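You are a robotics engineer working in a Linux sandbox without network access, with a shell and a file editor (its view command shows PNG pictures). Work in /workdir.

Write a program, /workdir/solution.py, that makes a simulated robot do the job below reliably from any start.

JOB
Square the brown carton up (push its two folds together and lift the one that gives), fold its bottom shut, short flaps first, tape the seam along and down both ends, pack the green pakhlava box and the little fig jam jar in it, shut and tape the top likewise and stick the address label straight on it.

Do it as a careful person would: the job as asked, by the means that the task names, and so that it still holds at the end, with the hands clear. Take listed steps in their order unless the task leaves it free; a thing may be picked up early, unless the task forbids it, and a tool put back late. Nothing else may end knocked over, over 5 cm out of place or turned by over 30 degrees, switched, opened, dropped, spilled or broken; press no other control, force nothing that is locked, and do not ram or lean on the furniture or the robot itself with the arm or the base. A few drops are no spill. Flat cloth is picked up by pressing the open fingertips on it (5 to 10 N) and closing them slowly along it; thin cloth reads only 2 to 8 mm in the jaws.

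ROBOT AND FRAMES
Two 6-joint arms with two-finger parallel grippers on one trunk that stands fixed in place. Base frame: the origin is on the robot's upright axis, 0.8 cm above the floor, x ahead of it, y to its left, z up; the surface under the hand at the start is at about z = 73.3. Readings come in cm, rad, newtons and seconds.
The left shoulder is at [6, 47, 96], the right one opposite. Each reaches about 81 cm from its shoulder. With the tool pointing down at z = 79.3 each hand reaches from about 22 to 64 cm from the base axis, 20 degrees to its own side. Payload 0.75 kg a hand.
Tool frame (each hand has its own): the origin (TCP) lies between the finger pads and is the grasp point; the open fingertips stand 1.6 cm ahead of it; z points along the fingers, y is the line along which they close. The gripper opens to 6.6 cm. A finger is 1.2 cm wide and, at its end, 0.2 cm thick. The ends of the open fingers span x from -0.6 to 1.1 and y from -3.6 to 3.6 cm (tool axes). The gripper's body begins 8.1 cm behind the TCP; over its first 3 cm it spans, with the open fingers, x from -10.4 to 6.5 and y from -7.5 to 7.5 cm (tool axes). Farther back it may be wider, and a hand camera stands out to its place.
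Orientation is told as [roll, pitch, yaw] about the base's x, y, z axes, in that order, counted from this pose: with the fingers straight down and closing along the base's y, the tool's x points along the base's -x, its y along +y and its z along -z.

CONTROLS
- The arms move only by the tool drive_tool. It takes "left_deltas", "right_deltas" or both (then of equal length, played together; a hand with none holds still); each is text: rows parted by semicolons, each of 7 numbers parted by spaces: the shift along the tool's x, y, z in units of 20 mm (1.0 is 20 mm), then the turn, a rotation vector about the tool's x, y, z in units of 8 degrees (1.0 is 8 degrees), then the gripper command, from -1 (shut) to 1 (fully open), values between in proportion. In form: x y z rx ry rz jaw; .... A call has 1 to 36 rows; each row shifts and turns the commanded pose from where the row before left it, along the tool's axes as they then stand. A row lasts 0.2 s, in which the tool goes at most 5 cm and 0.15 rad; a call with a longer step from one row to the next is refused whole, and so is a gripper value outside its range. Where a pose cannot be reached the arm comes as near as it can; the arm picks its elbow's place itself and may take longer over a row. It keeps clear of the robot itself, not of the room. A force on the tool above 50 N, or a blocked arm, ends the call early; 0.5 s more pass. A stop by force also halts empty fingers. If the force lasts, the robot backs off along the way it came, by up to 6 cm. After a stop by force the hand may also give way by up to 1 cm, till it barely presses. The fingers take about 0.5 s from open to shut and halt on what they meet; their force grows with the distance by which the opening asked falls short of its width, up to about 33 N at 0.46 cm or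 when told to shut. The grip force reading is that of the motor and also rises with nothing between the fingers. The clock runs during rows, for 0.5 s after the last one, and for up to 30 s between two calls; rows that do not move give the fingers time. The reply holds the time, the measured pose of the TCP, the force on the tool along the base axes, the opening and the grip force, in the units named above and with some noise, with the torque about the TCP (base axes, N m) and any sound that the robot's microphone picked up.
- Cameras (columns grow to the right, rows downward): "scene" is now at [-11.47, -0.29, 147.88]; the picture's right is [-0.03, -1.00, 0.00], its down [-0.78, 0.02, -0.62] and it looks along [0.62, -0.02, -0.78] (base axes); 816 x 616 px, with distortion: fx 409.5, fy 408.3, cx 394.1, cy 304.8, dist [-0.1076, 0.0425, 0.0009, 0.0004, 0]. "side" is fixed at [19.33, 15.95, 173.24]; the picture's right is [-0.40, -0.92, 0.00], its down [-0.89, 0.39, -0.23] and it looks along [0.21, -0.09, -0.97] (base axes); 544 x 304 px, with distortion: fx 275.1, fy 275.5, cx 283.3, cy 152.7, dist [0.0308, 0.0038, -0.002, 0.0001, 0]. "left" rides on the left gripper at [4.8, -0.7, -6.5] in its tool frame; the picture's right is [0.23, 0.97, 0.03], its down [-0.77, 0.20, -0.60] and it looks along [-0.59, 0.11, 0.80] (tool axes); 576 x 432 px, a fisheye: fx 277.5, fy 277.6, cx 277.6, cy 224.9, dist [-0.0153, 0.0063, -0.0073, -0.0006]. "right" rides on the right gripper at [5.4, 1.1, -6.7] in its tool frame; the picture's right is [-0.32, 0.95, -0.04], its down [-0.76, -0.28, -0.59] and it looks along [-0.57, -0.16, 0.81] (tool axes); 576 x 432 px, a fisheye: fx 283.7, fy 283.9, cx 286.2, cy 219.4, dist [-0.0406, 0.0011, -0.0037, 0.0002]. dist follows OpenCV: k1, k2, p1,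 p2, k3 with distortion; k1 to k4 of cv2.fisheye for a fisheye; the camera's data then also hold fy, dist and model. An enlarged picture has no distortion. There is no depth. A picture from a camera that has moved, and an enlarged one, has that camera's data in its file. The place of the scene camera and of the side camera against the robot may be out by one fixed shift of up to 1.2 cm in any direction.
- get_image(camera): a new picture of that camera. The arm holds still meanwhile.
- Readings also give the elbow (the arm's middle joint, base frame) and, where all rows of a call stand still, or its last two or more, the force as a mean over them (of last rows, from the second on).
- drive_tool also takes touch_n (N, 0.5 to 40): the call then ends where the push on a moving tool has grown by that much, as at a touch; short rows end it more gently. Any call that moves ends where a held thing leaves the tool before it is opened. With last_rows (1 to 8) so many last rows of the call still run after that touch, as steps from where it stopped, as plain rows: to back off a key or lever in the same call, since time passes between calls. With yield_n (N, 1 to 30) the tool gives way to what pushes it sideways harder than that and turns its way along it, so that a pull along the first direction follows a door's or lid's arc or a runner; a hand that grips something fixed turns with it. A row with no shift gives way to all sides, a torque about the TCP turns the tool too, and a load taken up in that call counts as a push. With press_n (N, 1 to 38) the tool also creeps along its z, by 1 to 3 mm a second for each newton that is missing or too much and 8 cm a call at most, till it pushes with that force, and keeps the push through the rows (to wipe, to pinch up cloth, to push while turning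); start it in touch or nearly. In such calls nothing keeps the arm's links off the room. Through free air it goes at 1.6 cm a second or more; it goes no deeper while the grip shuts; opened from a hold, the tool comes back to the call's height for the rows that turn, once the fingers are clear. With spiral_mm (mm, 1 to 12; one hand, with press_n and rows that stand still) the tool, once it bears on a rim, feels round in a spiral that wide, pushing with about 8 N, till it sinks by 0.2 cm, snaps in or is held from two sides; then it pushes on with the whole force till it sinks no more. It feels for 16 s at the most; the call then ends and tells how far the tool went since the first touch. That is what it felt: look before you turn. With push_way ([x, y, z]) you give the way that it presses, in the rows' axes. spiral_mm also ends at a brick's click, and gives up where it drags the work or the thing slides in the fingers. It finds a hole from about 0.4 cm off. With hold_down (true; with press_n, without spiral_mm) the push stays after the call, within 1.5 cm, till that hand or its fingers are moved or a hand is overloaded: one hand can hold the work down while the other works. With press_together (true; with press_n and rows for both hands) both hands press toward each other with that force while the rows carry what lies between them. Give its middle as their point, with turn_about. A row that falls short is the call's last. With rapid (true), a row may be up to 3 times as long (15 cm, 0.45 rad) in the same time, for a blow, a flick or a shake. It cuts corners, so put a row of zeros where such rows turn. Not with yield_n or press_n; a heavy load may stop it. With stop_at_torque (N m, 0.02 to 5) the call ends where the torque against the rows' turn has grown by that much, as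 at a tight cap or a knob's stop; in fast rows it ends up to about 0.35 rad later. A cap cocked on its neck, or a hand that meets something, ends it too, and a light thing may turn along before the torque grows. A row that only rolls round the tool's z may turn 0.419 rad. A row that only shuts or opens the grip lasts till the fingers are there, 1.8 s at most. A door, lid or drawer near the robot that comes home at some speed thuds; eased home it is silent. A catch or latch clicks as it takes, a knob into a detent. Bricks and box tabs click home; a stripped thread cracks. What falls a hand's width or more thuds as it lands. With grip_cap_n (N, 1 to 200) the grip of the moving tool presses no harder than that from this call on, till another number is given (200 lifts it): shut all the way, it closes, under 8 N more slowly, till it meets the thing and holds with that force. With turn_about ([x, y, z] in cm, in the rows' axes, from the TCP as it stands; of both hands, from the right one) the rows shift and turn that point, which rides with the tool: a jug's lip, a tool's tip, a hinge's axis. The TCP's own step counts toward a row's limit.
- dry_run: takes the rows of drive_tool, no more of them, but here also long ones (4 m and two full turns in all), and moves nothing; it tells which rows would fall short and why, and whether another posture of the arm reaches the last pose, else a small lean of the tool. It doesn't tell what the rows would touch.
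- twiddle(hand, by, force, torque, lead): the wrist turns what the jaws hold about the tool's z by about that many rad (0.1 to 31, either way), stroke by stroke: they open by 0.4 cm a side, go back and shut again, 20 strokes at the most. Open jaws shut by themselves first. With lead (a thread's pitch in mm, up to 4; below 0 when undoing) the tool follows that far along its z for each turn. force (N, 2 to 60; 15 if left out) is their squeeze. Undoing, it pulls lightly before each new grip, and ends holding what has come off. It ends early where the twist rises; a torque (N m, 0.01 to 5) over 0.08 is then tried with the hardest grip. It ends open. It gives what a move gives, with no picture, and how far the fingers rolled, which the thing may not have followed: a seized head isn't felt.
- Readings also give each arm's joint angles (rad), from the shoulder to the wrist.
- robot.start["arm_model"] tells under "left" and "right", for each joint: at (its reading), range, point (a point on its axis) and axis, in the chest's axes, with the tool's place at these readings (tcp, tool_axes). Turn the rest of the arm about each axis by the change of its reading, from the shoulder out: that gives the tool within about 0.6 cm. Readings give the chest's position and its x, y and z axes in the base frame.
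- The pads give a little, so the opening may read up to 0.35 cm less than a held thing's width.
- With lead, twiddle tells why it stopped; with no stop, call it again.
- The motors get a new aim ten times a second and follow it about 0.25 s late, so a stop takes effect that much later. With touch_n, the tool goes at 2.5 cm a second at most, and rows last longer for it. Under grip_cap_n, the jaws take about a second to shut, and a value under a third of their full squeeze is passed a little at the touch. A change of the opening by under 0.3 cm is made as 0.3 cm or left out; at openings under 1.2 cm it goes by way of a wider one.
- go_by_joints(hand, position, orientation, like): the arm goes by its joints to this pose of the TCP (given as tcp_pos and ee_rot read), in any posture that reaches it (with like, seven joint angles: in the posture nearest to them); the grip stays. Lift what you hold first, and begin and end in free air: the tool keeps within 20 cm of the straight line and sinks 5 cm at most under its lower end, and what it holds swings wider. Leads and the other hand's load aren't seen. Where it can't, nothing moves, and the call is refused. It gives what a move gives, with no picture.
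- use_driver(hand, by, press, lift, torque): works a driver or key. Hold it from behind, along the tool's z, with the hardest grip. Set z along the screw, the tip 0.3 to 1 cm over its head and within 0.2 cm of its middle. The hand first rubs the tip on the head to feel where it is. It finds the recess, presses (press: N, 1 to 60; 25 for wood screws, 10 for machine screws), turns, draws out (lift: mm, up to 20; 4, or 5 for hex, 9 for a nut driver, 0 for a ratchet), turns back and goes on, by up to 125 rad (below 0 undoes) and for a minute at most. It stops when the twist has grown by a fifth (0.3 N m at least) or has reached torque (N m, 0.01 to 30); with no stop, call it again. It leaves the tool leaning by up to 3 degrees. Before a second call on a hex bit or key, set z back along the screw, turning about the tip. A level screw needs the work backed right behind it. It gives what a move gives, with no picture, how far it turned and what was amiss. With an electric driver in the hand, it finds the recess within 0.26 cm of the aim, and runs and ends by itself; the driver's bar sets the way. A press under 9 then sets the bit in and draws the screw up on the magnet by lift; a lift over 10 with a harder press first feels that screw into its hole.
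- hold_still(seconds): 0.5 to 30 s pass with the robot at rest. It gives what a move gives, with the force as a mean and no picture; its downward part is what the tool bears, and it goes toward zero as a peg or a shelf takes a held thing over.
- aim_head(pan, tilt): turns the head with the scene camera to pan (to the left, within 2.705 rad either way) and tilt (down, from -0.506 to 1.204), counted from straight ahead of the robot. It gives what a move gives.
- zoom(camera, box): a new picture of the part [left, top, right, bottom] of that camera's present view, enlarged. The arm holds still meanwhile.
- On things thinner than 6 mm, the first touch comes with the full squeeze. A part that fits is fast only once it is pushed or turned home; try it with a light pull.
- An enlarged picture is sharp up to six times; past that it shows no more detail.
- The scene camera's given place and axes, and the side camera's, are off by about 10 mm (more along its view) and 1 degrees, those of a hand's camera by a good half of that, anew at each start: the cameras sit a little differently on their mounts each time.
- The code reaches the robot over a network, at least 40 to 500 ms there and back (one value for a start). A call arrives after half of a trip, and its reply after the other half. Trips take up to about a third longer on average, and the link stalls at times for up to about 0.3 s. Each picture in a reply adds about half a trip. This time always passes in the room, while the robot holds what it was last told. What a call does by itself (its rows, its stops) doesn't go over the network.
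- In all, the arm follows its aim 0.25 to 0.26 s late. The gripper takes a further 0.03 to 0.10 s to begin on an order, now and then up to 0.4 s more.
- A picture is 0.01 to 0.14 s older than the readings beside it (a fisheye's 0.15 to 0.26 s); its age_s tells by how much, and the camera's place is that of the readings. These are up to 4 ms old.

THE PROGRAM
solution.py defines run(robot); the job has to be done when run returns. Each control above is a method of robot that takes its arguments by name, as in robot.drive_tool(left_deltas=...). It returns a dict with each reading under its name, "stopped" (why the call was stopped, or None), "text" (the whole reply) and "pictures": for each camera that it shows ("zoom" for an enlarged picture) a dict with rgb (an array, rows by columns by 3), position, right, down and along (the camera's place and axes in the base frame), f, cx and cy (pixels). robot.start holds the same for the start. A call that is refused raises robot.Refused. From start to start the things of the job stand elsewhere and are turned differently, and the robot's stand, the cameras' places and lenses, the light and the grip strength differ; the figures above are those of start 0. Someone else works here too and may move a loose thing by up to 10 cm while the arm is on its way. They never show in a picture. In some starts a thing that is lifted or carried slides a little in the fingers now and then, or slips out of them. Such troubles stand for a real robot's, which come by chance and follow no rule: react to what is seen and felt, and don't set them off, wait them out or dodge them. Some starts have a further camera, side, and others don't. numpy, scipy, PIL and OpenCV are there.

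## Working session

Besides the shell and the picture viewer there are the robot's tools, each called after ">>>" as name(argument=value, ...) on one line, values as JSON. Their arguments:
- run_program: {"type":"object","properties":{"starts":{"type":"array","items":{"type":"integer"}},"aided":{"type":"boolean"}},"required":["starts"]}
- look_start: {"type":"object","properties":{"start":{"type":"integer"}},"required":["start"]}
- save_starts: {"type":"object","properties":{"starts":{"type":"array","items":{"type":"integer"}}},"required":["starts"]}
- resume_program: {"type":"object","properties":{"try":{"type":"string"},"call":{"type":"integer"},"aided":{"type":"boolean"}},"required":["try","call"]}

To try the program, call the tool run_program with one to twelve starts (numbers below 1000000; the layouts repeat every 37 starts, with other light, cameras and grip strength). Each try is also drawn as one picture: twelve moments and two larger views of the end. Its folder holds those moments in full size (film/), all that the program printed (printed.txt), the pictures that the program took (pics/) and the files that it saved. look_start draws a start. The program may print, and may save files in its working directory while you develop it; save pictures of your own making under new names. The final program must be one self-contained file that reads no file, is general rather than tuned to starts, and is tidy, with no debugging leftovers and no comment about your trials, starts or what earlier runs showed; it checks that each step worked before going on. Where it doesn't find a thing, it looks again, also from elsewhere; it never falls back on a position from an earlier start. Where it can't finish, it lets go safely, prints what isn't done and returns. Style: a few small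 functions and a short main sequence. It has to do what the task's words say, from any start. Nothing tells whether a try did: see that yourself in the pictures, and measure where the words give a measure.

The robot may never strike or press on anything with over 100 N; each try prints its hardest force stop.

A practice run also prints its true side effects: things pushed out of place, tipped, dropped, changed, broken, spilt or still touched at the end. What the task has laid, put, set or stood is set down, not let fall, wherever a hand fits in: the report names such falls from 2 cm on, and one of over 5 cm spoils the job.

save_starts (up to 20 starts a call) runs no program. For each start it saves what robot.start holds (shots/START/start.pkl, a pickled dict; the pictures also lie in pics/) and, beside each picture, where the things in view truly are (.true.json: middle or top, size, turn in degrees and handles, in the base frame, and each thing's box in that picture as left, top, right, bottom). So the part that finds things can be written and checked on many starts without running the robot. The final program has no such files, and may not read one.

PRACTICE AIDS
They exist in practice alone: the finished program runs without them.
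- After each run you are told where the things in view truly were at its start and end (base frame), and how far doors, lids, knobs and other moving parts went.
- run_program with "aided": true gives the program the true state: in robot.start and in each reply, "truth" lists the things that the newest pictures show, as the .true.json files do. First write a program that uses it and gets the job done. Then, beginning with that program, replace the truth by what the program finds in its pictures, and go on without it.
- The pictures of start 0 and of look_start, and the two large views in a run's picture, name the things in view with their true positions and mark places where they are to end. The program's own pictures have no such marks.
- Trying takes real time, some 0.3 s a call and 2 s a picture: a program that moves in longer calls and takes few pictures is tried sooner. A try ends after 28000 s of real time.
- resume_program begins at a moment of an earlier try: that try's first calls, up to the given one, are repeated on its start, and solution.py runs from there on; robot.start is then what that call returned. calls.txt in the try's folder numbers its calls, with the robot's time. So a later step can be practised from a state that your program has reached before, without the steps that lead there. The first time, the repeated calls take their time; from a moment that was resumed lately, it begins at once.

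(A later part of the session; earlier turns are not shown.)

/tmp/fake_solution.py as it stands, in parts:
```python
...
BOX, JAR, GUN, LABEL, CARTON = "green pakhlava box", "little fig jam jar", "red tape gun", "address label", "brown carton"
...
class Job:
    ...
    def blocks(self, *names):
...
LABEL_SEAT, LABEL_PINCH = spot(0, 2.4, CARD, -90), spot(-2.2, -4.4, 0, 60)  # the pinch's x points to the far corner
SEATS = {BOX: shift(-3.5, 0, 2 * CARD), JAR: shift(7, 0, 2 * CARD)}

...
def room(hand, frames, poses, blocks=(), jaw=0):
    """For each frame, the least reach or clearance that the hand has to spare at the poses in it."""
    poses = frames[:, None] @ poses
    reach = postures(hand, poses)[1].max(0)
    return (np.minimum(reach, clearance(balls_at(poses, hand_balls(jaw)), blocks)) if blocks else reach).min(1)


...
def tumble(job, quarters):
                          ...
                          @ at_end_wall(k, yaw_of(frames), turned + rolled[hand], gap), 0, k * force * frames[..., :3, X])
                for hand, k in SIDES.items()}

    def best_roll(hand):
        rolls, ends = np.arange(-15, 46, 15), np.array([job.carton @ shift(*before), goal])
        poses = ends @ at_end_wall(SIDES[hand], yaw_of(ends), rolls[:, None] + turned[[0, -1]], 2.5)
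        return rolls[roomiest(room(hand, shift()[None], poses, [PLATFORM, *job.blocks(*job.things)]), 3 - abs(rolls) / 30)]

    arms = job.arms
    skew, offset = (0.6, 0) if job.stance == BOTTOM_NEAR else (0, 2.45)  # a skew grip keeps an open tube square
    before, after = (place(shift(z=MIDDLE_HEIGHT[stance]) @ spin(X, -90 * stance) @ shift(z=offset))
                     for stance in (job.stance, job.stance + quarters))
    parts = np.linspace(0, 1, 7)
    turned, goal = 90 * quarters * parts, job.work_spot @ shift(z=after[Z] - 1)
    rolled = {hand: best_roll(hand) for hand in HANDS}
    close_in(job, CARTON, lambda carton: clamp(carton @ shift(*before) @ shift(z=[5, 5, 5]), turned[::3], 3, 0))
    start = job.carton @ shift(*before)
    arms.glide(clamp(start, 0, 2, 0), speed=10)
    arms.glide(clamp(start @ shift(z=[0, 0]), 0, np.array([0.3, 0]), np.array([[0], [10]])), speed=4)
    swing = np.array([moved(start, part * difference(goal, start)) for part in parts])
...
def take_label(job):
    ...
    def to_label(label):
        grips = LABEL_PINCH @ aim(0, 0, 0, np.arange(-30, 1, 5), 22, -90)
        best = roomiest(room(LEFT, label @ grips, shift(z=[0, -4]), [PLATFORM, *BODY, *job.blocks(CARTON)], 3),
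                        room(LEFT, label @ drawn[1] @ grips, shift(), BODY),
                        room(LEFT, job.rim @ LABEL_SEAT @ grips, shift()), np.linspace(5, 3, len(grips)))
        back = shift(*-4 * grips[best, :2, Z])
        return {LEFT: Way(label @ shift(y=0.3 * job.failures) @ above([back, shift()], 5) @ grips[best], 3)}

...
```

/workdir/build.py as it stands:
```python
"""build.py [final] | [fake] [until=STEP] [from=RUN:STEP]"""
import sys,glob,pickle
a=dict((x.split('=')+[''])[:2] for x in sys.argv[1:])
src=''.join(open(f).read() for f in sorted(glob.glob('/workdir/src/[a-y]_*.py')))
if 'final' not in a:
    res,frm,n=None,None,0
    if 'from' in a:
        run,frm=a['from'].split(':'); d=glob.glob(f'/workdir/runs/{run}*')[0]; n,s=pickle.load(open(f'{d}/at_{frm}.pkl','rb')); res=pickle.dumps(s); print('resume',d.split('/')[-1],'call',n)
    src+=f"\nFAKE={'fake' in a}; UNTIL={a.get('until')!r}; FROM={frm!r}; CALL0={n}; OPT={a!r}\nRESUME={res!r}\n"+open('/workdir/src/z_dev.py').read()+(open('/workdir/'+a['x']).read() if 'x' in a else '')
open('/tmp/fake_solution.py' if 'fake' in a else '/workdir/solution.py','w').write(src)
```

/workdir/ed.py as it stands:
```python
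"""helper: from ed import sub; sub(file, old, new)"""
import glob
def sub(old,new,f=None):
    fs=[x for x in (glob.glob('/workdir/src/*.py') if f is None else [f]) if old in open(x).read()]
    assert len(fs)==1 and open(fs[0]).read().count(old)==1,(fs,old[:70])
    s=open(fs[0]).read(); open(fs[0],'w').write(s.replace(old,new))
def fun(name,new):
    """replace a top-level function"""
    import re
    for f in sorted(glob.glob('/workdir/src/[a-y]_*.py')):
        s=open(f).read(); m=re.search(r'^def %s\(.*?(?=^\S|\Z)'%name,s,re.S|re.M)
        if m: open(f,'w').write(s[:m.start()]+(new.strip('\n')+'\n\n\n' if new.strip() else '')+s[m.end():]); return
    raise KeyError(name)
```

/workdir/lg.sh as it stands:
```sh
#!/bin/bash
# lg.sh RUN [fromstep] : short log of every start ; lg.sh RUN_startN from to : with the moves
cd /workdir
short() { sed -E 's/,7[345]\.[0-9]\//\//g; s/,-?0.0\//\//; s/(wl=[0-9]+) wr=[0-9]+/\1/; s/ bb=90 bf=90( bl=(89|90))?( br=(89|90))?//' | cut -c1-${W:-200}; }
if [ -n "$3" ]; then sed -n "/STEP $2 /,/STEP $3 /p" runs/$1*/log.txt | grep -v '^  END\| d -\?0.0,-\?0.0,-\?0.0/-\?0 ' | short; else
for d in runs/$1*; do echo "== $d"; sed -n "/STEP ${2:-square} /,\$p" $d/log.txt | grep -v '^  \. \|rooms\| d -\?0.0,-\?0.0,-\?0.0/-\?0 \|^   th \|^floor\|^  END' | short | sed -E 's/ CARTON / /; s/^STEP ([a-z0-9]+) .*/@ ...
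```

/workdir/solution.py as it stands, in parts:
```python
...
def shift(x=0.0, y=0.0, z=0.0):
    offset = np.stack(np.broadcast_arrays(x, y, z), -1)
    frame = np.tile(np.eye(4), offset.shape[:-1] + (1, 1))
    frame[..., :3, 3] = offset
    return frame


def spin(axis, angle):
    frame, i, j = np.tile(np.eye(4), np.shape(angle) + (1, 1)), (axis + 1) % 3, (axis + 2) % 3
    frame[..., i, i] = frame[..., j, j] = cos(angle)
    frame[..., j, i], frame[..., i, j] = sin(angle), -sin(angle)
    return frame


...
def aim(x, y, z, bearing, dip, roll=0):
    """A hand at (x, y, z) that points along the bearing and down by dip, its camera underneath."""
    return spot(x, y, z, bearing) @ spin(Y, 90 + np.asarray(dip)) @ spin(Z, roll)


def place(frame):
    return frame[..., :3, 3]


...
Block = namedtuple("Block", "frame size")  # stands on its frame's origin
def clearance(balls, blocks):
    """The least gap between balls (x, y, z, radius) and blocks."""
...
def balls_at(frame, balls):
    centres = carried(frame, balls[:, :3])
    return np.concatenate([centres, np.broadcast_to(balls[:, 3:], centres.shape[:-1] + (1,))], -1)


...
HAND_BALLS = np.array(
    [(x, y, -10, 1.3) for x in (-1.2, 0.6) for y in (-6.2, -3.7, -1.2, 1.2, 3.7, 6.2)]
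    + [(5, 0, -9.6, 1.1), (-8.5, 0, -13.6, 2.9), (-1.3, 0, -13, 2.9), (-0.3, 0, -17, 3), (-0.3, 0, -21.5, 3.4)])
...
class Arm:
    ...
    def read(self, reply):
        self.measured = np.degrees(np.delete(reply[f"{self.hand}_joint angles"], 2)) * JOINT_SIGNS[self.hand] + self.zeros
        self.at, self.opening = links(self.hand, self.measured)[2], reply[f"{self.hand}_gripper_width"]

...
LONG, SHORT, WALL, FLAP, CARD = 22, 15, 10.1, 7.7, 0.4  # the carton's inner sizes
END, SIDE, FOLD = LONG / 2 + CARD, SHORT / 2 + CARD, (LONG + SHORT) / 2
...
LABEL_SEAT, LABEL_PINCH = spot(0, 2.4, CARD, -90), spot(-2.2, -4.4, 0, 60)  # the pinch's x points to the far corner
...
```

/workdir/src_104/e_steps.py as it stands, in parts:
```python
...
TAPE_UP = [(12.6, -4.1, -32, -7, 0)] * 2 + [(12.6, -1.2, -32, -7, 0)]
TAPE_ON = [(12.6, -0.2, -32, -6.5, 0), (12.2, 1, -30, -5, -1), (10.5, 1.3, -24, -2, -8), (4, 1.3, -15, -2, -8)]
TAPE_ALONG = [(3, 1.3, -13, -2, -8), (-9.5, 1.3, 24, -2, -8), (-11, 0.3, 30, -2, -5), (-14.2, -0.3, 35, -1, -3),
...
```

>>> resume_program(try="105_start38", call=149, aided=true)

```text
start 38: the program ran to its end; ended at 479 s after 41 calls; force stops 0; side effects: pc carton back bottom is still touched; pc carton front bottom is still touched; pc gun is still touched; picture: runs/106_start38/film.png
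truly, at the start (base frame, cm): brown carton middle [42.8, -10.7, 73.9], turned -57.0 degrees; green pakhlava box middle [35.9, 30.3, 75.5], turned 13.0 degrees; brown carton inside top [39.1, -13.1, 81.6], turned -57.0 degrees; little fig jam jar middle [33.2, 11.1, 76.3], turned -67.0 degrees; address label middle [51.0, 21.2, 81.3], turned -85.0 degrees; label feeder middle [53.6, 21.4, 77.5], turned -85.0 degrees; brown carton left bottom flap middle [33.8, -12.4, 74.6], turned to 0.0 degrees (shut 90.0, open 0.0); brown carton front bottom flap middle [35.4, -15.6, 73.9], turned to 0.0 degrees (shut 90.0, open 0.0); brown carton left wall middle [40.9, -7.7, 74.6], turned to 2.0 degrees (shut 90.0, open 0.0); brown carton left top flap middle [48.0, -3.1, 74.6], turned to 0.0 degrees (shut 90.0, open 0.0); brown carton back bottom flap middle [43.7, -28.1, 74.8], turned to 0.0 degrees (shut 90.0, open 0.0); brown carton front top flap middle [50.2, -5.8, 73.9], turned to 0.0 degrees (shut 90.0, open 0.0); brown carton back wall middle [51.1, -23.2, 74.8], turned to 178.0 degrees (shut 90.0, open 0.0); brown carton back top flap middle [58.5, -18.3, 74.8], turned to 0.0 degrees (shut 90.0, open 0.0)
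truly, at the end (base frame, cm): brown carton middle [36.5, -20.7, 86.4], turned -54.0 degrees; green pakhlava box middle [35.9, 30.3, 75.5], turned 13.0 degrees; brown carton inside top [42.7, -16.2, 90.8], turned -54.0 degrees; little fig jam jar middle [33.2, 11.1, 76.3], turned -67.0 degrees; address label middle [51.0, 21.2, 81.3], turned -85.0 degrees; brown carton left bottom flap middle [38.4, -10.2, 91.1], turned to 90.0 degrees (shut 90.0, open 0.0); brown carton left wall middle [36.1, -7.1, 86.4], turned to 90.0 degrees (shut 90.0, open 0.0); red tape gun middle [43.1, -20.1, 106.4], turned -125.0 degrees; brown carton back bottom flap middle [45.8, -13.9, 91.4], turned to 90.3 degrees (shut 90.0, open 0.0); brown carton front bottom flap middle [39.6, -18.4, 91.4], turned to 90.3 degrees (shut 90.0, open 0.0); brown carton back wall middle [48.9, -11.6, 86.4], turned to 90.0 degrees (shut 90.0, open 0.0); brown carton left top flap middle [36.1, -7.1, 77.9], turned to 0.0 degrees (shut 90.0, open 0.0); brown carton back top flap middle [48.9, -11.6, 77.5], turned to 0.2 degrees (shut 90.0, open 0.0); brown carton front top flap middle [36.6, -20.6, 77.5], turned to 1.5 degrees (shut 90.0, open 0.0); label feeder middle [53.6, 21.4, 77.5], turned -85.0 degrees; carton leaflet middle [77.5, -9.5, 87.0], turned -88.0 degrees
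truly, parts that move: brown carton left bottom flap turns from 90 (shut) to 0 (open) degrees: 0 at the start, 0 to 115.4 on the way, 90 at the end; brown carton front bottom flap turns from 90 (shut) to 0 (open) degrees: 0 at the start, 0 to 90.3 on the way, 90.3 at the end; brown carton left wall turns from 90 (shut) to 0 (open) degrees: 2 at the start, 2 to 135 on the way, 90 at the end; brown carton left top flap turns from 90 (shut) to 0 (open) degrees: 0 at the start, 0 to 0 on the way, 0 at the end; brown carton back bottom flap turns from 90 (shut) to 0 (open) degrees: 0 at the start, -0.9 to 90.3 on the way, 90.3 at the end; brown carton front top flap turns from 90 (shut) to 0 (open) degrees: 0 at the start, -0.1 to 1.7 on the way, 1.5 at the end; brown carton back wall turns from 90 (shut) to 0 (open) degrees: 178 at the start, 45 to 178 on the way, 90 at the end; brown carton back top flap turns from 90 (shut) to 0 (open) degrees: 0 at the start, -0.1 to 1.2 on the way, 0.2 at the end
```

```bash
cd /workdir; W=190 ./lg.sh 106_start38 btape t2 | grep "gun:\|roll:\|  T " | sed -E 's/ l e=.* r e=/ r e=/; s/ q .*//'
```

```text
  gun: grip -2.5,-1.8,1.4 dip 43 true 0.7,0.3,0.4
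  gun: grip -3.3,-1.8,0.9 dip 41 true -0.1,0.2,-0.0
    T 167 roller 12.0,-0.4,-4.5 -0.3,0.3,-0.1 -0.7,0.1,-0.0 wl=90 0.2,-0.3/-0
    T 169 roller 10.0,-0.3,-1.5 -0.5,0.8,0.0 -0.6,-0.4,-0.1 wl=90 0.2,-0.4/-0
    T 171 roller 9.3,-0.0,0.9 -0.5,0.8,0.0 -0.6,-0.3,-0.1 wl=90 0.2,-0.4/-0
    T 173 roller 10.2,-1.0,0.1 -0.2,0.8,0.0 -0.4,-0.3,-0.0 wl=90 0.3,-0.3/-0
    T 175 roller 9.2,-1.1,0.5 -0.2,0.7,-0.1 -0.3,-0.5,-0.2 wl=90 0.3,-0.3/-0
    T 177 roller 9.2,-1.2,0.4 -0.2,0.8,0.0 -0.4,-0.5,-0.1 wl=90 0.2,-0.4/-0
    T 179 roller 9.3,-1.6,0.3 -0.2,0.9,-0.0 -0.4,-0.4,-0.1 wl=90 0.2,-0.4/-0
    T 181 roller 9.7,-2.8,-0.6 0.2,0.8,-0.0 0.2,-0.6,-0.2 wl=90 0.2,-0.4/-0
    T 183 roller 7.1,-2.0,-0.7 -0.7,1.0,-0.0 -0.4,-1.1,-0.5 wl=90 0.2,-0.4/-0
    T 185 roller 2.3,-0.8,-0.5 -0.6,-0.1,1.9 -0.2,0.2,-2.1 wl=90 0.2,-0.4/-0
    T 187 roller 1.9,-0.9,-0.5 -0.7,0.2,1.8 -0.2,0.3,-2.1 wl=90 0.2,-0.4/-0
    T 189 roller 1.7,-1.6,-1.0 -0.7,0.2,1.8 -0.2,0.2,-2.3 wl=90 0.2,-0.4/-0
```

```bash
cd /workdir && cat > /tmp/e.py <<'E'
from ed import *
sub("(10.5, 1.3, -24, -2, -8)", "(9, 1.3, -24, -3.5, -8)")
E
PYTHONPATH=. python3 /tmp/e.py; grep -n "^TAPE_ON" src/e_steps.py; python3 build.py from=105_start38:btape until=t2
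```

```text
74:TAPE_ON = [(12.6, -0.2, -32, -6.5, 0), (12.2, 1, -30, -5, -1), (9, 1.3, -24, -3.5, -8), (4, 1.3, -15, -2, -8)]
resume 105_start38 call 149
```

>>> resume_program(try="105_start38", call=149, aided=true)

```text
start 38: the program ran to its end; ended at 517 s after 37 calls; force stops 0; side effects: none; picture: runs/107_start38/film.png
truly, at the start (base frame, cm): brown carton middle [42.8, -10.7, 73.9], turned -57.0 degrees; green pakhlava box middle [35.9, 30.3, 75.5], turned 13.0 degrees; brown carton inside top [39.1, -13.1, 81.6], turned -57.0 degrees; little fig jam jar middle [33.2, 11.1, 76.3], turned -67.0 degrees; address label middle [51.0, 21.2, 81.3], turned -85.0 degrees; label feeder middle [53.6, 21.4, 77.5], turned -85.0 degrees; brown carton left bottom flap middle [33.8, -12.4, 74.6], turned to 0.0 degrees (shut 90.0, open 0.0); brown carton front bottom flap middle [35.4, -15.6, 73.9], turned to 0.0 degrees (shut 90.0, open 0.0); brown carton left wall middle [40.9, -7.7, 74.6], turned to 2.0 degrees (shut 90.0, open 0.0); brown carton left top flap middle [48.0, -3.1, 74.6], turned to 0.0 degrees (shut 90.0, open 0.0); brown carton back bottom flap middle [43.7, -28.1, 74.8], turned to 0.0 degrees (shut 90.0, open 0.0); brown carton front top flap middle [50.2, -5.8, 73.9], turned to 0.0 degrees (shut 90.0, open 0.0); brown carton back wall middle [51.1, -23.2, 74.8], turned to 178.0 degrees (shut 90.0, open 0.0); brown carton back top flap middle [58.5, -18.3, 74.8], turned to 0.0 degrees (shut 90.0, open 0.0)
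truly, at the end (base frame, cm): brown carton middle [36.2, -20.1, 86.4], turned -54.0 degrees; green pakhlava box middle [35.9, 30.3, 75.5], turned 13.0 degrees; brown carton inside top [42.4, -15.5, 90.8], turned -54.0 degrees; little fig jam jar middle [33.2, 11.1, 76.3], turned -67.0 degrees; address label middle [51.0, 21.2, 81.3], turned -85.0 degrees; brown carton right wall middle [49.0, -24.6, 86.4], turned to 89.9 degrees (shut 90.0, open 0.0); brown carton right bottom flap middle [46.7, -21.5, 91.1], turned to 90.0 degrees (shut 90.0, open 0.0); brown carton right top flap middle [49.0, -24.6, 77.9], turned to 0.0 degrees (shut 90.0, open 0.0); brown carton front bottom flap middle [39.2, -17.8, 91.4], turned to 90.3 degrees (shut 90.0, open 0.0); brown carton back bottom flap middle [45.5, -13.3, 91.4], turned to 90.3 degrees (shut 90.0, open 0.0); red tape gun middle [55.6, -48.2, 76.6], turned -23.0 degrees; brown carton back wall middle [48.6, -11.0, 86.4], turned to 90.1 degrees (shut 90.0, open 0.0); brown carton front top flap middle [36.2, -20.0, 77.5], turned to 1.4 degrees (shut 90.0, open 0.0); brown carton left bottom flap middle [38.0, -9.6, 91.1], turned to 90.0 degrees (shut 90.0, open 0.0); brown carton left wall middle [35.8, -6.5, 86.4], turned to 89.9 degrees (shut 90.0, open 0.0); label feeder middle [53.6, 21.4, 77.5], turned -85.0 degrees
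truly, parts that move: brown carton left bottom flap turns from 90 (shut) to 0 (open) degrees: 0 at the start, 0 to 90 on the way, 90 at the end; brown carton front bottom flap turns from 90 (shut) to 0 (open) degrees: 0 at the start, 0 to 90.3 on the way, 90.3 at the end; brown carton left wall turns from 90 (shut) to 0 (open) degrees: 2 at the start, 2 to 90 on the way, 89.9 at the end; brown carton left top flap turns from 90 (shut) to 0 (open) degrees: 0 at the start, 0 to 0 on the way, 0 at the end; brown carton back bottom flap turns from 90 (shut) to 0 (open) degrees: 0 at the start, 0 to 90.3 on the way, 90.3 at the end; brown carton front top flap turns from 90 (shut) to 0 (open) degrees: 0 at the start, 0 to 1.9 on the way, 1.4 at the end; brown carton back wall turns from 90 (shut) to 0 (open) degrees: 178 at the start, 90 to 178 on the way, 90.1 at the end; brown carton back top flap turns from 90 (shut) to 0 (open) degrees: 0 at the start, -0.5 to 0.8 on the way, -0.1 at the end
```

```bash
cd /workdir; W=190 ./lg.sh 107_start38 btape t2 | grep "gun:\|roll\|TAPE\|RETRY" | sed -E 's/ l e=.* r e=/ r e=/; s/ q .*//' | tr '\n' ' ' | sed 's/  \. /\n/g'; echo; for s in 38 44; do W=170 ./lg.sh 105_start$s lay DONE | grep -v "rooms\|settle" | head -24; done
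```

```text
155 take_gun:1244 r e=-0.1,0.1,-0.1 r0 F=-6,0,4 w5.5   gun: grip -2.5,-1.8,1.4 dip 43 true 0.7,0.3,0.5   gun: grip -3.2,-1.8,0.8 dip 41 true -0.0,0.3,-0.0 
166 roll:1286 r e=-0.3,0.4,-0.5 r1 F=14,-0,-3 w2.2     roller 11.9,-0.3,-4.5 
167 roll:1286 r e=-0.8,1.1,-0.4 r2 F=6,-3,-10 w2.4 heard: rip, rip     roller 10.1,-0.3,-1.4 
168 roll:1286 r e=-0.2,0.2,-0.6 r1 F=-5,-7,-1 w2.4 heard: rip, rip     roller 2.9,-0.4,0.8 
170 roll:1286 r e=-0.5,0.7,-0.1 r3 F=-0,-15,-1 w2.4 heard: rip, rip, rip, rip     roller -12.6,0.3,-0.8 
171 roll:1286 r e=1.0,-0.4,0.1 r2 F=-1,-14,-4 w2.3 heard: rip     roller -12.2,0.1,-2.3 
172 roll:1286 r e=0.7,-0.5,0.0 r2 F=-3,-7,-1 w2.3     roller -12.2,-0.3,-4.1 
173 roll:1286 r e=0.9,-0.9,-0.3 r2 F=0,20,-4 w2.3 heard: snap     roller -11.6,-0.4,-4.4 
174 roll:1286 r e=0.0,0.2,-0.3 r1 F=8,11,2 w2.3     roller -0.7,0.0,7.2   TAPE -8 0.21 4,-13,-57 True   TAPE 0 0.20 3,-14,-58 True   TAPE 8 0.19 3,-14,-60 True   TAPE -11 0.22 14,6,-3 True   TAPE -11 0.24 17,9,2 True   TAPE 11 0.19 5,-9,-34 True   TAPE 11 0.20 5,-9,-33 True 
STEP lay 516 t=1490
  . 518 travel:395 l e=-0.1,-0.1,-0.1 r0 F=-9,9,3 w0.0 r e=0.0,0.3,0.1 r0 F=4,1,-4 w2.9
  519 SEE carton s q1.30 42.2,-14.3/-55 d -0.0,-0.1/0 v 90 err 0.0,0.3/1.0 tb=90 tf=90 tl=90 tr=90 wl=89
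  . 520 lay_label:1428 l e=-0.7,-1.5,3.5 r3 F=1,-6,12 w0.0
  . 521 lay_label:1429 r e=-0.3,-0.2,-0.1 r1 F=0,-1,11 w2.9
  . 522 lay_label:1430 l e=-0.2,-0.1,-0.3 r0 F=8,-7,-6 w1.3
STEP press 522 t=1513
  . 523 rise:974 l e=-0.1,0.0,-0.2 r0 F=8,-6,-4 w1.3 r e=0.1,-0.1,0.1 r0 F=1,1,-5 w2.9
  . 524 travel:395 l e=0.1,-0.0,-0.1 r0 F=6,-3,1 w1.3
  525 SEE carton s q1.44 42.4,-11.5/-51 d -2.1,1.8/4 v 90 err 0.1,0.3/0.5 tb=90 tf=90 tl=90 tr=90 wl=89
  . 526 travel:395 r e=-0.2,-0.1,0.2 r0 F=-7,-5,0 w2.9
  527 SEE carton s q1.40 42.5,-11.5/-51 d 0.1,0.1/0 v 90 err 0.2,0.3/0.7 tb=90 tf=90 tl=90 tr=90 wl=89
  . 528 press_label:1439 r e=-0.1,-0.1,0.0 r0 F=9,7,-2 w2.9
  . 529 press_label:1439 r e=-0.3,0.0,0.0 r0 F=2,3,-5 w2.9
  . 530 travel:395 l e=-0.0,0.0,-0.2 r0 F=6,-4,1 w1.3 r e=-0.1,-0.1,0.1 r0 F=6,2,2 w2.9
  LABEL 3.6,1.4,-4.2 0.99
DONE 532 t=1544
STEP lay 364 t=988
  . 366 travel:395 l e=-0.5,-0.2,-0.0 r0 F=-9,8,2 w0.0 r e=0.1,0.0,0.1 r0 F=5,2,-3 w3.1
  367 SEE carton s q1.49 43.5,-12.8/-56 d 0.1,-0.0/0 v 90 err -0.6,-0.1/0.7 tb=90 tf=90 tl=90 tr=90 wl=89
  . 368 lay_label:1428 l e=0.0,-0.8,3.3 r3 F=2,-2,12 w0.0
  . 369 lay_label:1429 r e=-0.2,-0.0,0.3 r1 F=1,-1,14 w3.1
  . 370 lay_label:1430 l e=-0.1,-0.0,-0.3 r1 F=9,-8,-6 w1.3
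STEP press 370 t=1013
  . 371 rise:974 l e=-0.1,0.2,-0.3 r1 F=9,-6,-5 w1.3 r e=-0.1,-0.0,-0.1 r0 F=-0,1,-6 w3.1
  . 372 travel:395 l e=-0.1,-0.0,-0.1 r0 F=6,-3,4 w1.3
  373 SEE carton s q1.61 43.2,-9.1/-56 d -3.3,1.8/0 v 90 err -0.7,-0.0/0.1 tb=90 tf=90 tl=90 tr=90 wl=89
  . 374 travel:395 r e=-0.1,-0.1,-0.0 r0 F=-7,-7,0 w3.1
  . 376 press_label:1439 r e=0.1,-0.0,-0.1 r0 F=10,8,-2 w3.1
  . 377 press_label:1439 r e=-0.2,0.1,-0.0 r0 F=0,0,-5 w3.1
  . 378 travel:395 l e=-0.1,0.1,-0.1 r0 F=6,-4,1 w1.3 r e=0.2,-0.1,0.0 r0 F=5,1,3 w3.1
  379 SEE carton s q1.60 43.4,-8.9/-55 d -0.0,0.3/1 v 90 err -0.6,-0.0/0.0 bb=90 tb=90 tf=90 tl=90 tr=90 wl=89
  LABEL 1.4,3.3,-0.9 0.99
DONE 380 t=1041
```

```bash
cd /workdir && for d in runs/105_* runs/09[2-9]_* runs/08[7-8]_*; do if grep -q "lay_label" $d/log.txt; then echo "$(basename $d): $(grep 'lay_label' $d/log.txt | sed -E 's/^  \. [0-9]+ lay_label:[0-9]+//' | tr '\n' ';') $(grep 'rooms to_label' $d/log.txt | tail -1 | awk '{print $3}') $(grep LABEL $d/log.txt | tail -1)"; fi; done; ls runs/105_start38/v5[12]*.jpg runs/105_start38/film
```

```text
105_start38:  l e=-0.7,-1.5,3.5 r3 F=1,-6,12 w0.0; r e=-0.3,-0.2,-0.1 r1 F=0,-1,11 w2.9; l e=-0.2,-0.1,-0.3 r0 F=8,-7,-6 w1.3; 5   LABEL 3.6,1.4,-4.2 0.99
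105_start40:  l e=0.0,-0.3,0.3 r1 F=7,-7,-1 w0.0; r e=-0.3,0.0,-0.1 r1 F=-4,-3,14 w2.9; l e=-0.1,-0.0,-0.4 r0 F=10,-7,-6 w1.3; 4   LABEL 0.3,0.9,0.1 0.99
105_start42:  l e=-0.1,-0.0,0.4 r0 F=6,-7,-4 w0.0; r e=-0.3,-0.2,-0.3 r1 F=-6,-5,12 w3.1; l e=0.1,0.1,-0.1 r0 F=10,-6,-5 w1.3; 2   LABEL -0.0,0.6,0.1 0.99
105_start44:  l e=0.0,-0.8,3.3 r3 F=2,-2,12 w0.0; r e=-0.2,-0.0,0.3 r1 F=1,-1,14 w3.1; l e=-0.1,-0.0,-0.3 r1 F=9,-8,-6 w1.3; 5   LABEL 1.4,3.3,-0.9 0.99
105_start45:  l e=-0.4,-0.1,0.3 r1 F=2,-3,-2 w0.0; r e=-0.1,-0.1,-0.3 r1 F=-2,-3,12 w3.0; l e=-0.3,-0.0,0.1 r0 F=10,-6,-6 w1.3; 1   LABEL 0.0,0.2,-0.8 0.94
105_start49:  l e=-0.1,-0.1,0.3 r0 F=4,-4,-3 w0.0; r e=-0.2,-0.0,-0.1 r1 F=-1,-1,14 w2.8; l e=-0.0,0.0,-0.3 r0 F=9,-7,-6 w1.3; 3   LABEL -0.1,0.3,-1.4 0.99
092_start38:  l e=-0.0,-0.2,0.3 r1 F=5,-5,-4 w0.0; r e=-0.2,-0.1,0.1 r1 F=-3,-2,14 w2.9; l e=0.0,-0.0,-0.4 r0 F=9,-7,-6 w1.3; 4   LABEL 0.5,0.3,-2.1 0.99
092_start39:  l e=-0.2,-0.2,0.2 r1 F=1,-3,-1 w0.0; r e=-0.3,-0.4,-0.2 r1 F=-3,-4,14 w2.9; l e=-0.1,-0.0,-0.3 r0 F=10,-5,-6 w1.3; 1   LABEL -0.1,0.5,0.6 0.98
092_start41:  l e=-0.1,-0.2,0.4 r0 F=8,-8,-5 w0.0; r e=-0.4,-0.1,-0.0 r1 F=-2,-3,12 w3.0; l e=0.0,0.1,-0.2 r0 F=10,-7,-6 w1.3; 5   LABEL 0.3,0.5,-0.4 0.90
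092_start47:  l e=-0.0,-0.1,0.3 r1 F=4,-3,-3 w0.0; r e=-0.2,0.1,-0.4 r1 F=-1,-1,11 w3.1; l e=-0.1,-0.0,-0.4 r0 F=10,-6,-5 w1.3; 2   LABEL -0.0,0.9,1.5 0.99
092_start50:  l e=0.0,-0.2,0.3 r0 F=8,-7,-4 w0.0; r e=-0.4,-0.2,-0.3 r1 F=-0,1,9 w3.0; l e=-0.0,0.0,-0.1 r0 F=11,-7,-6 w1.3; 4   LABEL 0.3,0.5,0.1 0.98
runs/105_start38/v510.jpg
runs/105_start38/v512.jpg
runs/105_start38/v516.jpg
runs/105_start38/v517.jpg
runs/105_start38/v519.jpg
runs/105_start38/v525.jpg
runs/105_start38/v527.jpg

runs/105_start38/film:
00_0s.png
01_40s.png
02_98s.png
03_159s.png
04_240s.png
05_340s.png
06_539s.png
07_749s.png
08_927s.png
09_1088s.png
10_1341s.png
11_1548s.png
```

```bash
cd /workdir && python3 build.py final && python3 - <<'E'
exec(open('/workdir/solution.py').read())
np.set_printoptions(precision=1, suppress=True, linewidth=200)
path = LABEL_SEAT @ LABEL_PINCH @ shift([4, 2.5, 1.6, 0.8, 0], 0, [9, 4.5, 3.1, 1.8, 0.4]) @ spin(Y, [-18, -14, -10, -6, 0])
blk=[Block(shift(z=-10), (2*END, 2*SIDE, 10+CARD))]
for b in np.arange(-45, 16, 5):
    P = path @ aim(0,0,0,b,22,-90)
    B = balls_at(P, HAND_BALLS)
    low = B[-1][B[-1][:,2].argmin()]
    print(b, 'tip', place(P[-1]), 'lowest', low, 'clear', clearance(B, blk))
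E
```

```text
-45 tip [-4.4  4.6  0.8] lowest [-6.2 16.1 -1.2  1.3] clear [5.5 4.8 4.9 4.7 4.6]
-40 tip [-4.4  4.6  0.8] lowest [-7.2 15.9 -1.2  1.3] clear [5.1 4.5 4.5 4.2 4.2]
-35 tip [-4.4  4.6  0.8] lowest [-8.2 15.6 -1.2  1.3] clear [4.7 4.  4.2 3.9 3.9]
-30 tip [-4.4  4.6  0.8] lowest [-9.2 15.2 -1.2  1.3] clear [4.2 3.5 3.8 3.7 3.7]
-25 tip [-4.4  4.6  0.8] lowest [-10.1  14.8  -1.2   1.3] clear [3.7 2.9 3.3 3.5 3.6]
-20 tip [-4.4  4.6  0.8] lowest [-10.9  14.3  -1.2   1.3] clear [3.2 2.2 2.7 2.9 3.2]
-15 tip [-4.4  4.6  0.8] lowest [-11.7  13.6  -1.2   1.3] clear [2.8 1.5 2.1 2.3 2.7]
-10 tip [-4.4  4.6  0.8] lowest [-12.5  13.   -1.2   1.3] clear [2.4 0.7 1.4 1.7 2.2]
-5 tip [-4.4  4.6  0.8] lowest [-13.2  12.2  -1.2   1.3] clear [ 2.2 -0.1  0.8  1.2  1.9]
0 tip [-4.4  4.6  0.8] lowest [-13.8  11.4  -1.2   1.3] clear [ 2.2 -0.7  0.5  1.   1.7]
5 tip [-4.4  4.6  0.8] lowest [-14.4  10.6  -1.2   1.3] clear [ 2.2 -0.4  0.6  1.1  1.8]
10 tip [-4.4  4.6  0.8] lowest [-14.9   9.7  -1.2   1.3] clear [ 2.2 -0.7  0.5  1.1  1.8]
15 tip [-4.4  4.6  0.8] lowest [-15.3   8.8  -1.2   1.3] clear [ 2.2 -0.3  0.8  1.2  1.8]
```

```bash
cd /workdir && grep -h "rooms to_label" runs/105_*/log.txt runs/092_*/log.txt runs/08[78]_*/log.txt; cat fk.sh
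```

```text
  rooms to_label 5 6.7,5.7,5.1,3.3
  rooms to_label 4 6.0,14.8,4.3,3.7
  rooms to_label 2 12.9,9.4,5.3,4.3
  rooms to_label 5 9.2,15.1,4.4,3.3
  rooms to_label 1 14.1,13.9,6.0,4.7
  rooms to_label 3 9.0,5.9,5.4,4.0
  rooms to_label 4 7.8,6.1,4.1,3.7
  rooms to_label 1 12.0,8.6,6.5,4.7
  rooms to_label 5 11.6,9.5,4.6,3.3
  rooms to_label 2 9.4,6.7,5.4,4.3
  rooms to_label 4 14.3,13.2,4.8,3.7
  rooms to_label 3 11.6,15.8,5.1,4.0
  rooms to_label 4 5.1,6.9,7.7,3.7
  rooms to_label 3 11.1,8.1,6.1,4.0
  rooms to_label 1 14.3,13.4,7.0,4.7
  rooms to_label 3 14.2,10.7,6.0,4.0
  rooms to_label 4 11.6,9.2,5.0,3.7
  rooms to_label 3 8.4,6.8,4.7,4.0
  rooms to_label 1 9.4,6.0,4.6,4.7
  rooms to_label 3 4.8,1.7,1.3,4.0
  rooms to_label 5 10.5,8.0,5.2,3.3
  rooms to_label 5 10.2,7.8,5.1,3.3
  rooms to_label 5 10.2,7.8,4.9,3.3
  rooms to_label 5 10.2,7.8,4.9,3.3
  rooms to_label 5 10.2,7.8,5.1,3.3
  rooms to_label 3 7.3,4.0,4.0,4.0
#!/bin/bash
cd /workdir; python3 build.py fake; sed -i "s/\[Z\] < -1.5:/[Z] < -15:/" /tmp/fake_solution.py; export OMP_NUM_THREADS=1 OPENBLAS_NUM_THREADS=1
printf '%s\n' ${@:-$(seq 0 19)} | xargs -P2 -n1 python3 dev/fake2.py | sort -n | sed -E 's/,7[345]\.[0-9]\//\//g; s/cpu [0-9]+ //; s/ (survey.r.q4|(room|.tape).r.q5)=0//g; s/ table [^|]*//'
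```

```bash
cd /workdir && cat > /tmp/e.py <<'E'
from ed import *
sub("""        grips = LABEL_PINCH @ aim(0, 0, 0, np.arange(-30, 1, 5), 22, -90)
""", """        grips = LABEL_PINCH @ aim(0, 0, 0, np.arange(-30, -9, 5), 22, -90)
""")
sub("""                        room(LEFT, job.rim @ LABEL_SEAT @ grips, shift()), np.linspace(5, 3, len(grips)))
""", """                        room(LEFT, job.rim @ LABEL_LAYING[1] @ grips, shift(), job.blocks(CARTON)) + 1.5,
                        room(LEFT, job.rim @ LABEL_SEAT @ grips, shift()))
""")
sub("""SEATS = {BOX""", """LABEL_LAYING = LABEL_SEAT @ LABEL_PINCH @ shift([4, 2.5, 0.8, 0], 0, [9, 4.5, 1.8, 0.4]) @ spin(Y, [-18, -14, -6, 0]) @ inv(LABEL_PINCH)
SEATS = {BOX""")
sub("""    arms = job.arms
    laying = (LABEL_SEAT @ LABEL_PINCH @ shift([4, 2.5, 0.8, 0], 0, [9, 4.5, 1.8, 0.4]) @ spin(Y, [-18, -14, -6, 0])
              @ inv(LABEL_PINCH) @ arms[LEFT].load.grip)
""", """    arms, laying = job.arms, LABEL_LAYING @ job.arms[LEFT].load.grip
""")
E
PYTHONPATH=. python3 /tmp/e.py; ./fk.sh | cut -c1-220; ls /tmp/fake* -d | head -3; grep -n "log.txt\|chdir" dev/fake2.py
```

```text
0 work 43.0,-14.0/-59 pack 35.8,-2.0/-59 edge 31.5,-5.0/0| DONE 353 t=761 ready.r.q4=0 lay.both.gap=-2.8
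1 work 43.0,-16.0/-59 pack 35.8,-4.0/-59 edge 31.5,-5.0/0| DONE 346 t=734 ready.r.q4=0 lay.l.q1=0 lay.both.gap=-2.8
2 work 41.5,-12.0/-56 pack 35.9,-3.7/-56 edge 31.4,-5.0/0| DONE 353 t=776 ready.r.q4=0 lay.both.gap=-2.8
3 work 43.0,-14.0/-59 pack 35.8,-2.0/-59 edge 28.4,-5.0/0| DONE 346 t=752 ready.r.q4=0 lay.both.gap=-2.8
4 work 43.0,-14.0/-59 pack 35.8,-2.0/-59 edge 31.5,-5.0/0| DONE 342 t=742 ready.r.q4=0 jar.l.addre=0.1 lay.both.gap=-2.8
5 work 40.0,-12.0/-56 pack 34.4,-3.7/-56 edge 25.6,-5.0/0| DONE 346 t=742 ready.r.q4=0 square.l.q5=0 jar.l.q3=0 lay.both.gap=-2.8
6 work 43.0,-14.0/-59 pack 35.8,-2.0/-59 edge 31.5,-5.0/0| DONE 341 t=741 ready.r.q4=0 lay.both.gap=-2.8
7 work 43.0,-14.0/-59 pack 35.8,-2.0/-59 edge 28.5,-5.0/0| DONE 346 t=745 ready.r.q4=0 lay.both.gap=-2.8
8 work 40.0,-10.0/-53 pack 34.0,-2.0/-53 edge 27.1,-5.0/0| DONE 348 t=749 ready.r.q4=0 bshort.r.q2=0 blong.r.q2=0 lay.both.gap=-2.8
9 work 43.0,-14.0/-59 pack 35.8,-2.0/-59 edge 27.8,-5.0/0| DONE 346 t=734 ready.r.q4=0 lay.both.gap=-2.8
10 work 40.0,-12.0/-56 pack 34.4,-3.7/-56 edge 29.3,-5.0/0| DONE 350 t=760 ready.r.q4=0 box.l.littl=0.2 lay.both.gap=-2.8
11 work 43.0,-14.0/-59 pack 35.8,-2.0/-59 edge 31.5,-5.0/0| DONE 345 t=720 ready.r.q4=0 survey.l.q2=0 square.l.q1=0 lay.both.gap=-2.8
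12 work 40.0,-12.0/-56 pack 34.4,-3.7/-56 edge 28.0,-5.0/0| DONE 345 t=736 ready.r.q4=0 btape.r.q3=0 jar.l.q3=0 ttape.r.q3=0 lay.both.gap=-2.8
13 work 43.0,-14.0/-59 pack 36.8,-3.7/-59 edge 31.5,-5.0/0| DONE 352 t=770 ready.r.q4=0 square.l.q1=0 back.l.q3=0 lay.both.gap=-2.8
14 work 40.0,-14.0/-59 pack 33.8,-3.7/-59 edge 27.3,-5.0/0| DONE 336 t=728 ready.r.q4=0 back.l.q3=0 lay.both.gap=-2.8
15 work 43.0,-14.0/-59 pack 35.8,-2.0/-59 edge 31.5,-5.0/0| DONE 346 t=749 ready.r.q4=0 lay.both.gap=-2.8
16 work 37.0,-12.0/-53 pack 32.2,-5.6/-53 edge 24.1,-5.0/0| DONE 346 t=741 ready.r.q4=0 square.l.q1=0 lay.both.gap=-2.8
17 work 40.0,-12.0/-56 pack 34.4,-3.7/-56 edge 26.3,-5.0/0| DONE 345 t=730 ready.r.q4=0 lay.both.gap=-2.8
18 work 43.0,-14.0/-59 pack 35.8,-2.0/-59 edge 28.6,-5.0/0| DONE 352 t=762 ready.r.q4=0 lay.both.gap=-2.8
19 work 43.0,-14.0/-59 pack 35.8,-2.0/-59 edge 24.5,-5.0/0| DONE 352 t=777 ready.r.q4=0 btape.r.q3=0 jar.l.q3=0 ttape.r.q3=0 lay.both.gap=-2.8
/tmp/fake
/tmp/fake_solution.py
29:    d=f'/tmp/fake/{n}'; os.makedirs(d,exist_ok=True); os.chdir(d); M={}; exec(compile(open('/tmp/fake_solution.py').read(),'sol','exec'),M)
48:    print(n,'cpu %.0f'%(time.time()-t),' | '.join(l.strip()[:260] for l in open('log.txt') if l.startswith(('FAILED','DONE','  work','CLIP'))),' '.join('%s.%s.%s=%g'%(*k,v) for k,v in worst.items()))
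```

```bash
cd /workdir && grep -h "rooms to_label" /tmp/fake/*/log.txt | awk '{print $3,$4}' | tr '\n' ';'; echo; rm -rf src_108; cp -r src src_108; python3 build.py
```

```text
4 11.2,8.7,2.1,1.7;4 7.8,6.3,0.7,0.5;2 10.9,8.3,3.7,4.3;4 12.0,15.2,2.0,1.7;2 11.0,7.5,3.7,4.2;4 14.2,12.9,2.2,2.6;3 4.2,5.6,3.0,3.5;4 9.3,6.7,2.2,1.8;1 14.1,13.8,4.2,6.2;2 8.7,5.6,3.7,3.8;4 13.3,10.1,2.2,2.1;4 4.3,1.6,2.1,1.7;3 8.5,5.7,3.0,4.7;4 6.2,14.6,2.2,2.3;4 12.4,10.0,2.2,1.9;2 13.0,9.5,3.7,4.1;4 13.1,10.4,2.1,1.7;4 7.5,13.3,2.0,1.7;1 13.5,14.8,4.2,5.1;4 6.5,3.6,2.1,1.8;
```

```bash
cd /workdir && cat > /tmp/e.py <<'E'
from ed import *
sub("job.blocks(CARTON)) + 1.5,\n", "job.blocks(CARTON)),\n")
E
PYTHONPATH=. python3 /tmp/e.py; ./fk.sh 0 1 2 11 | cut -c1-150; for n in 0 1 2 11; do grep -h "rooms to_label" /tmp/fake/$n/log.txt; done; rm -rf src_108; cp -r src src_108; python3 build.py
```

```text
0 work 43.0,-14.0/-59 pack 35.8,-2.0/-59 edge 31.5,-5.0/0| DONE 353 t=761 ready.r.q4=0 lay.both.gap=-2.8
1 work 43.0,-16.0/-59 pack 35.8,-4.0/-59 edge 31.5,-5.0/0| DONE 346 t=734 ready.r.q4=0 lay.l.q1=0 lay.both.gap=-2.8
2 work 41.5,-12.0/-56 pack 35.9,-3.7/-56 edge 31.4,-5.0/0| DONE 353 t=775 ready.r.q4=0 lay.both.gap=-2.8
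11 work 43.0,-14.0/-59 pack 35.8,-2.0/-59 edge 31.5,-5.0/0| DONE 345 t=720 ready.r.q4=0 survey.l.q2=0 square.l.q1=0 lay.both.gap=-2.8
  rooms to_label 4 11.2,8.7,0.6,1.7
  rooms to_label 4 7.8,6.3,-0.8,0.5
  rooms to_label 2 10.1,7.0,2.2,3.2
  rooms to_label 4 12.0,15.2,0.5,1.7
```

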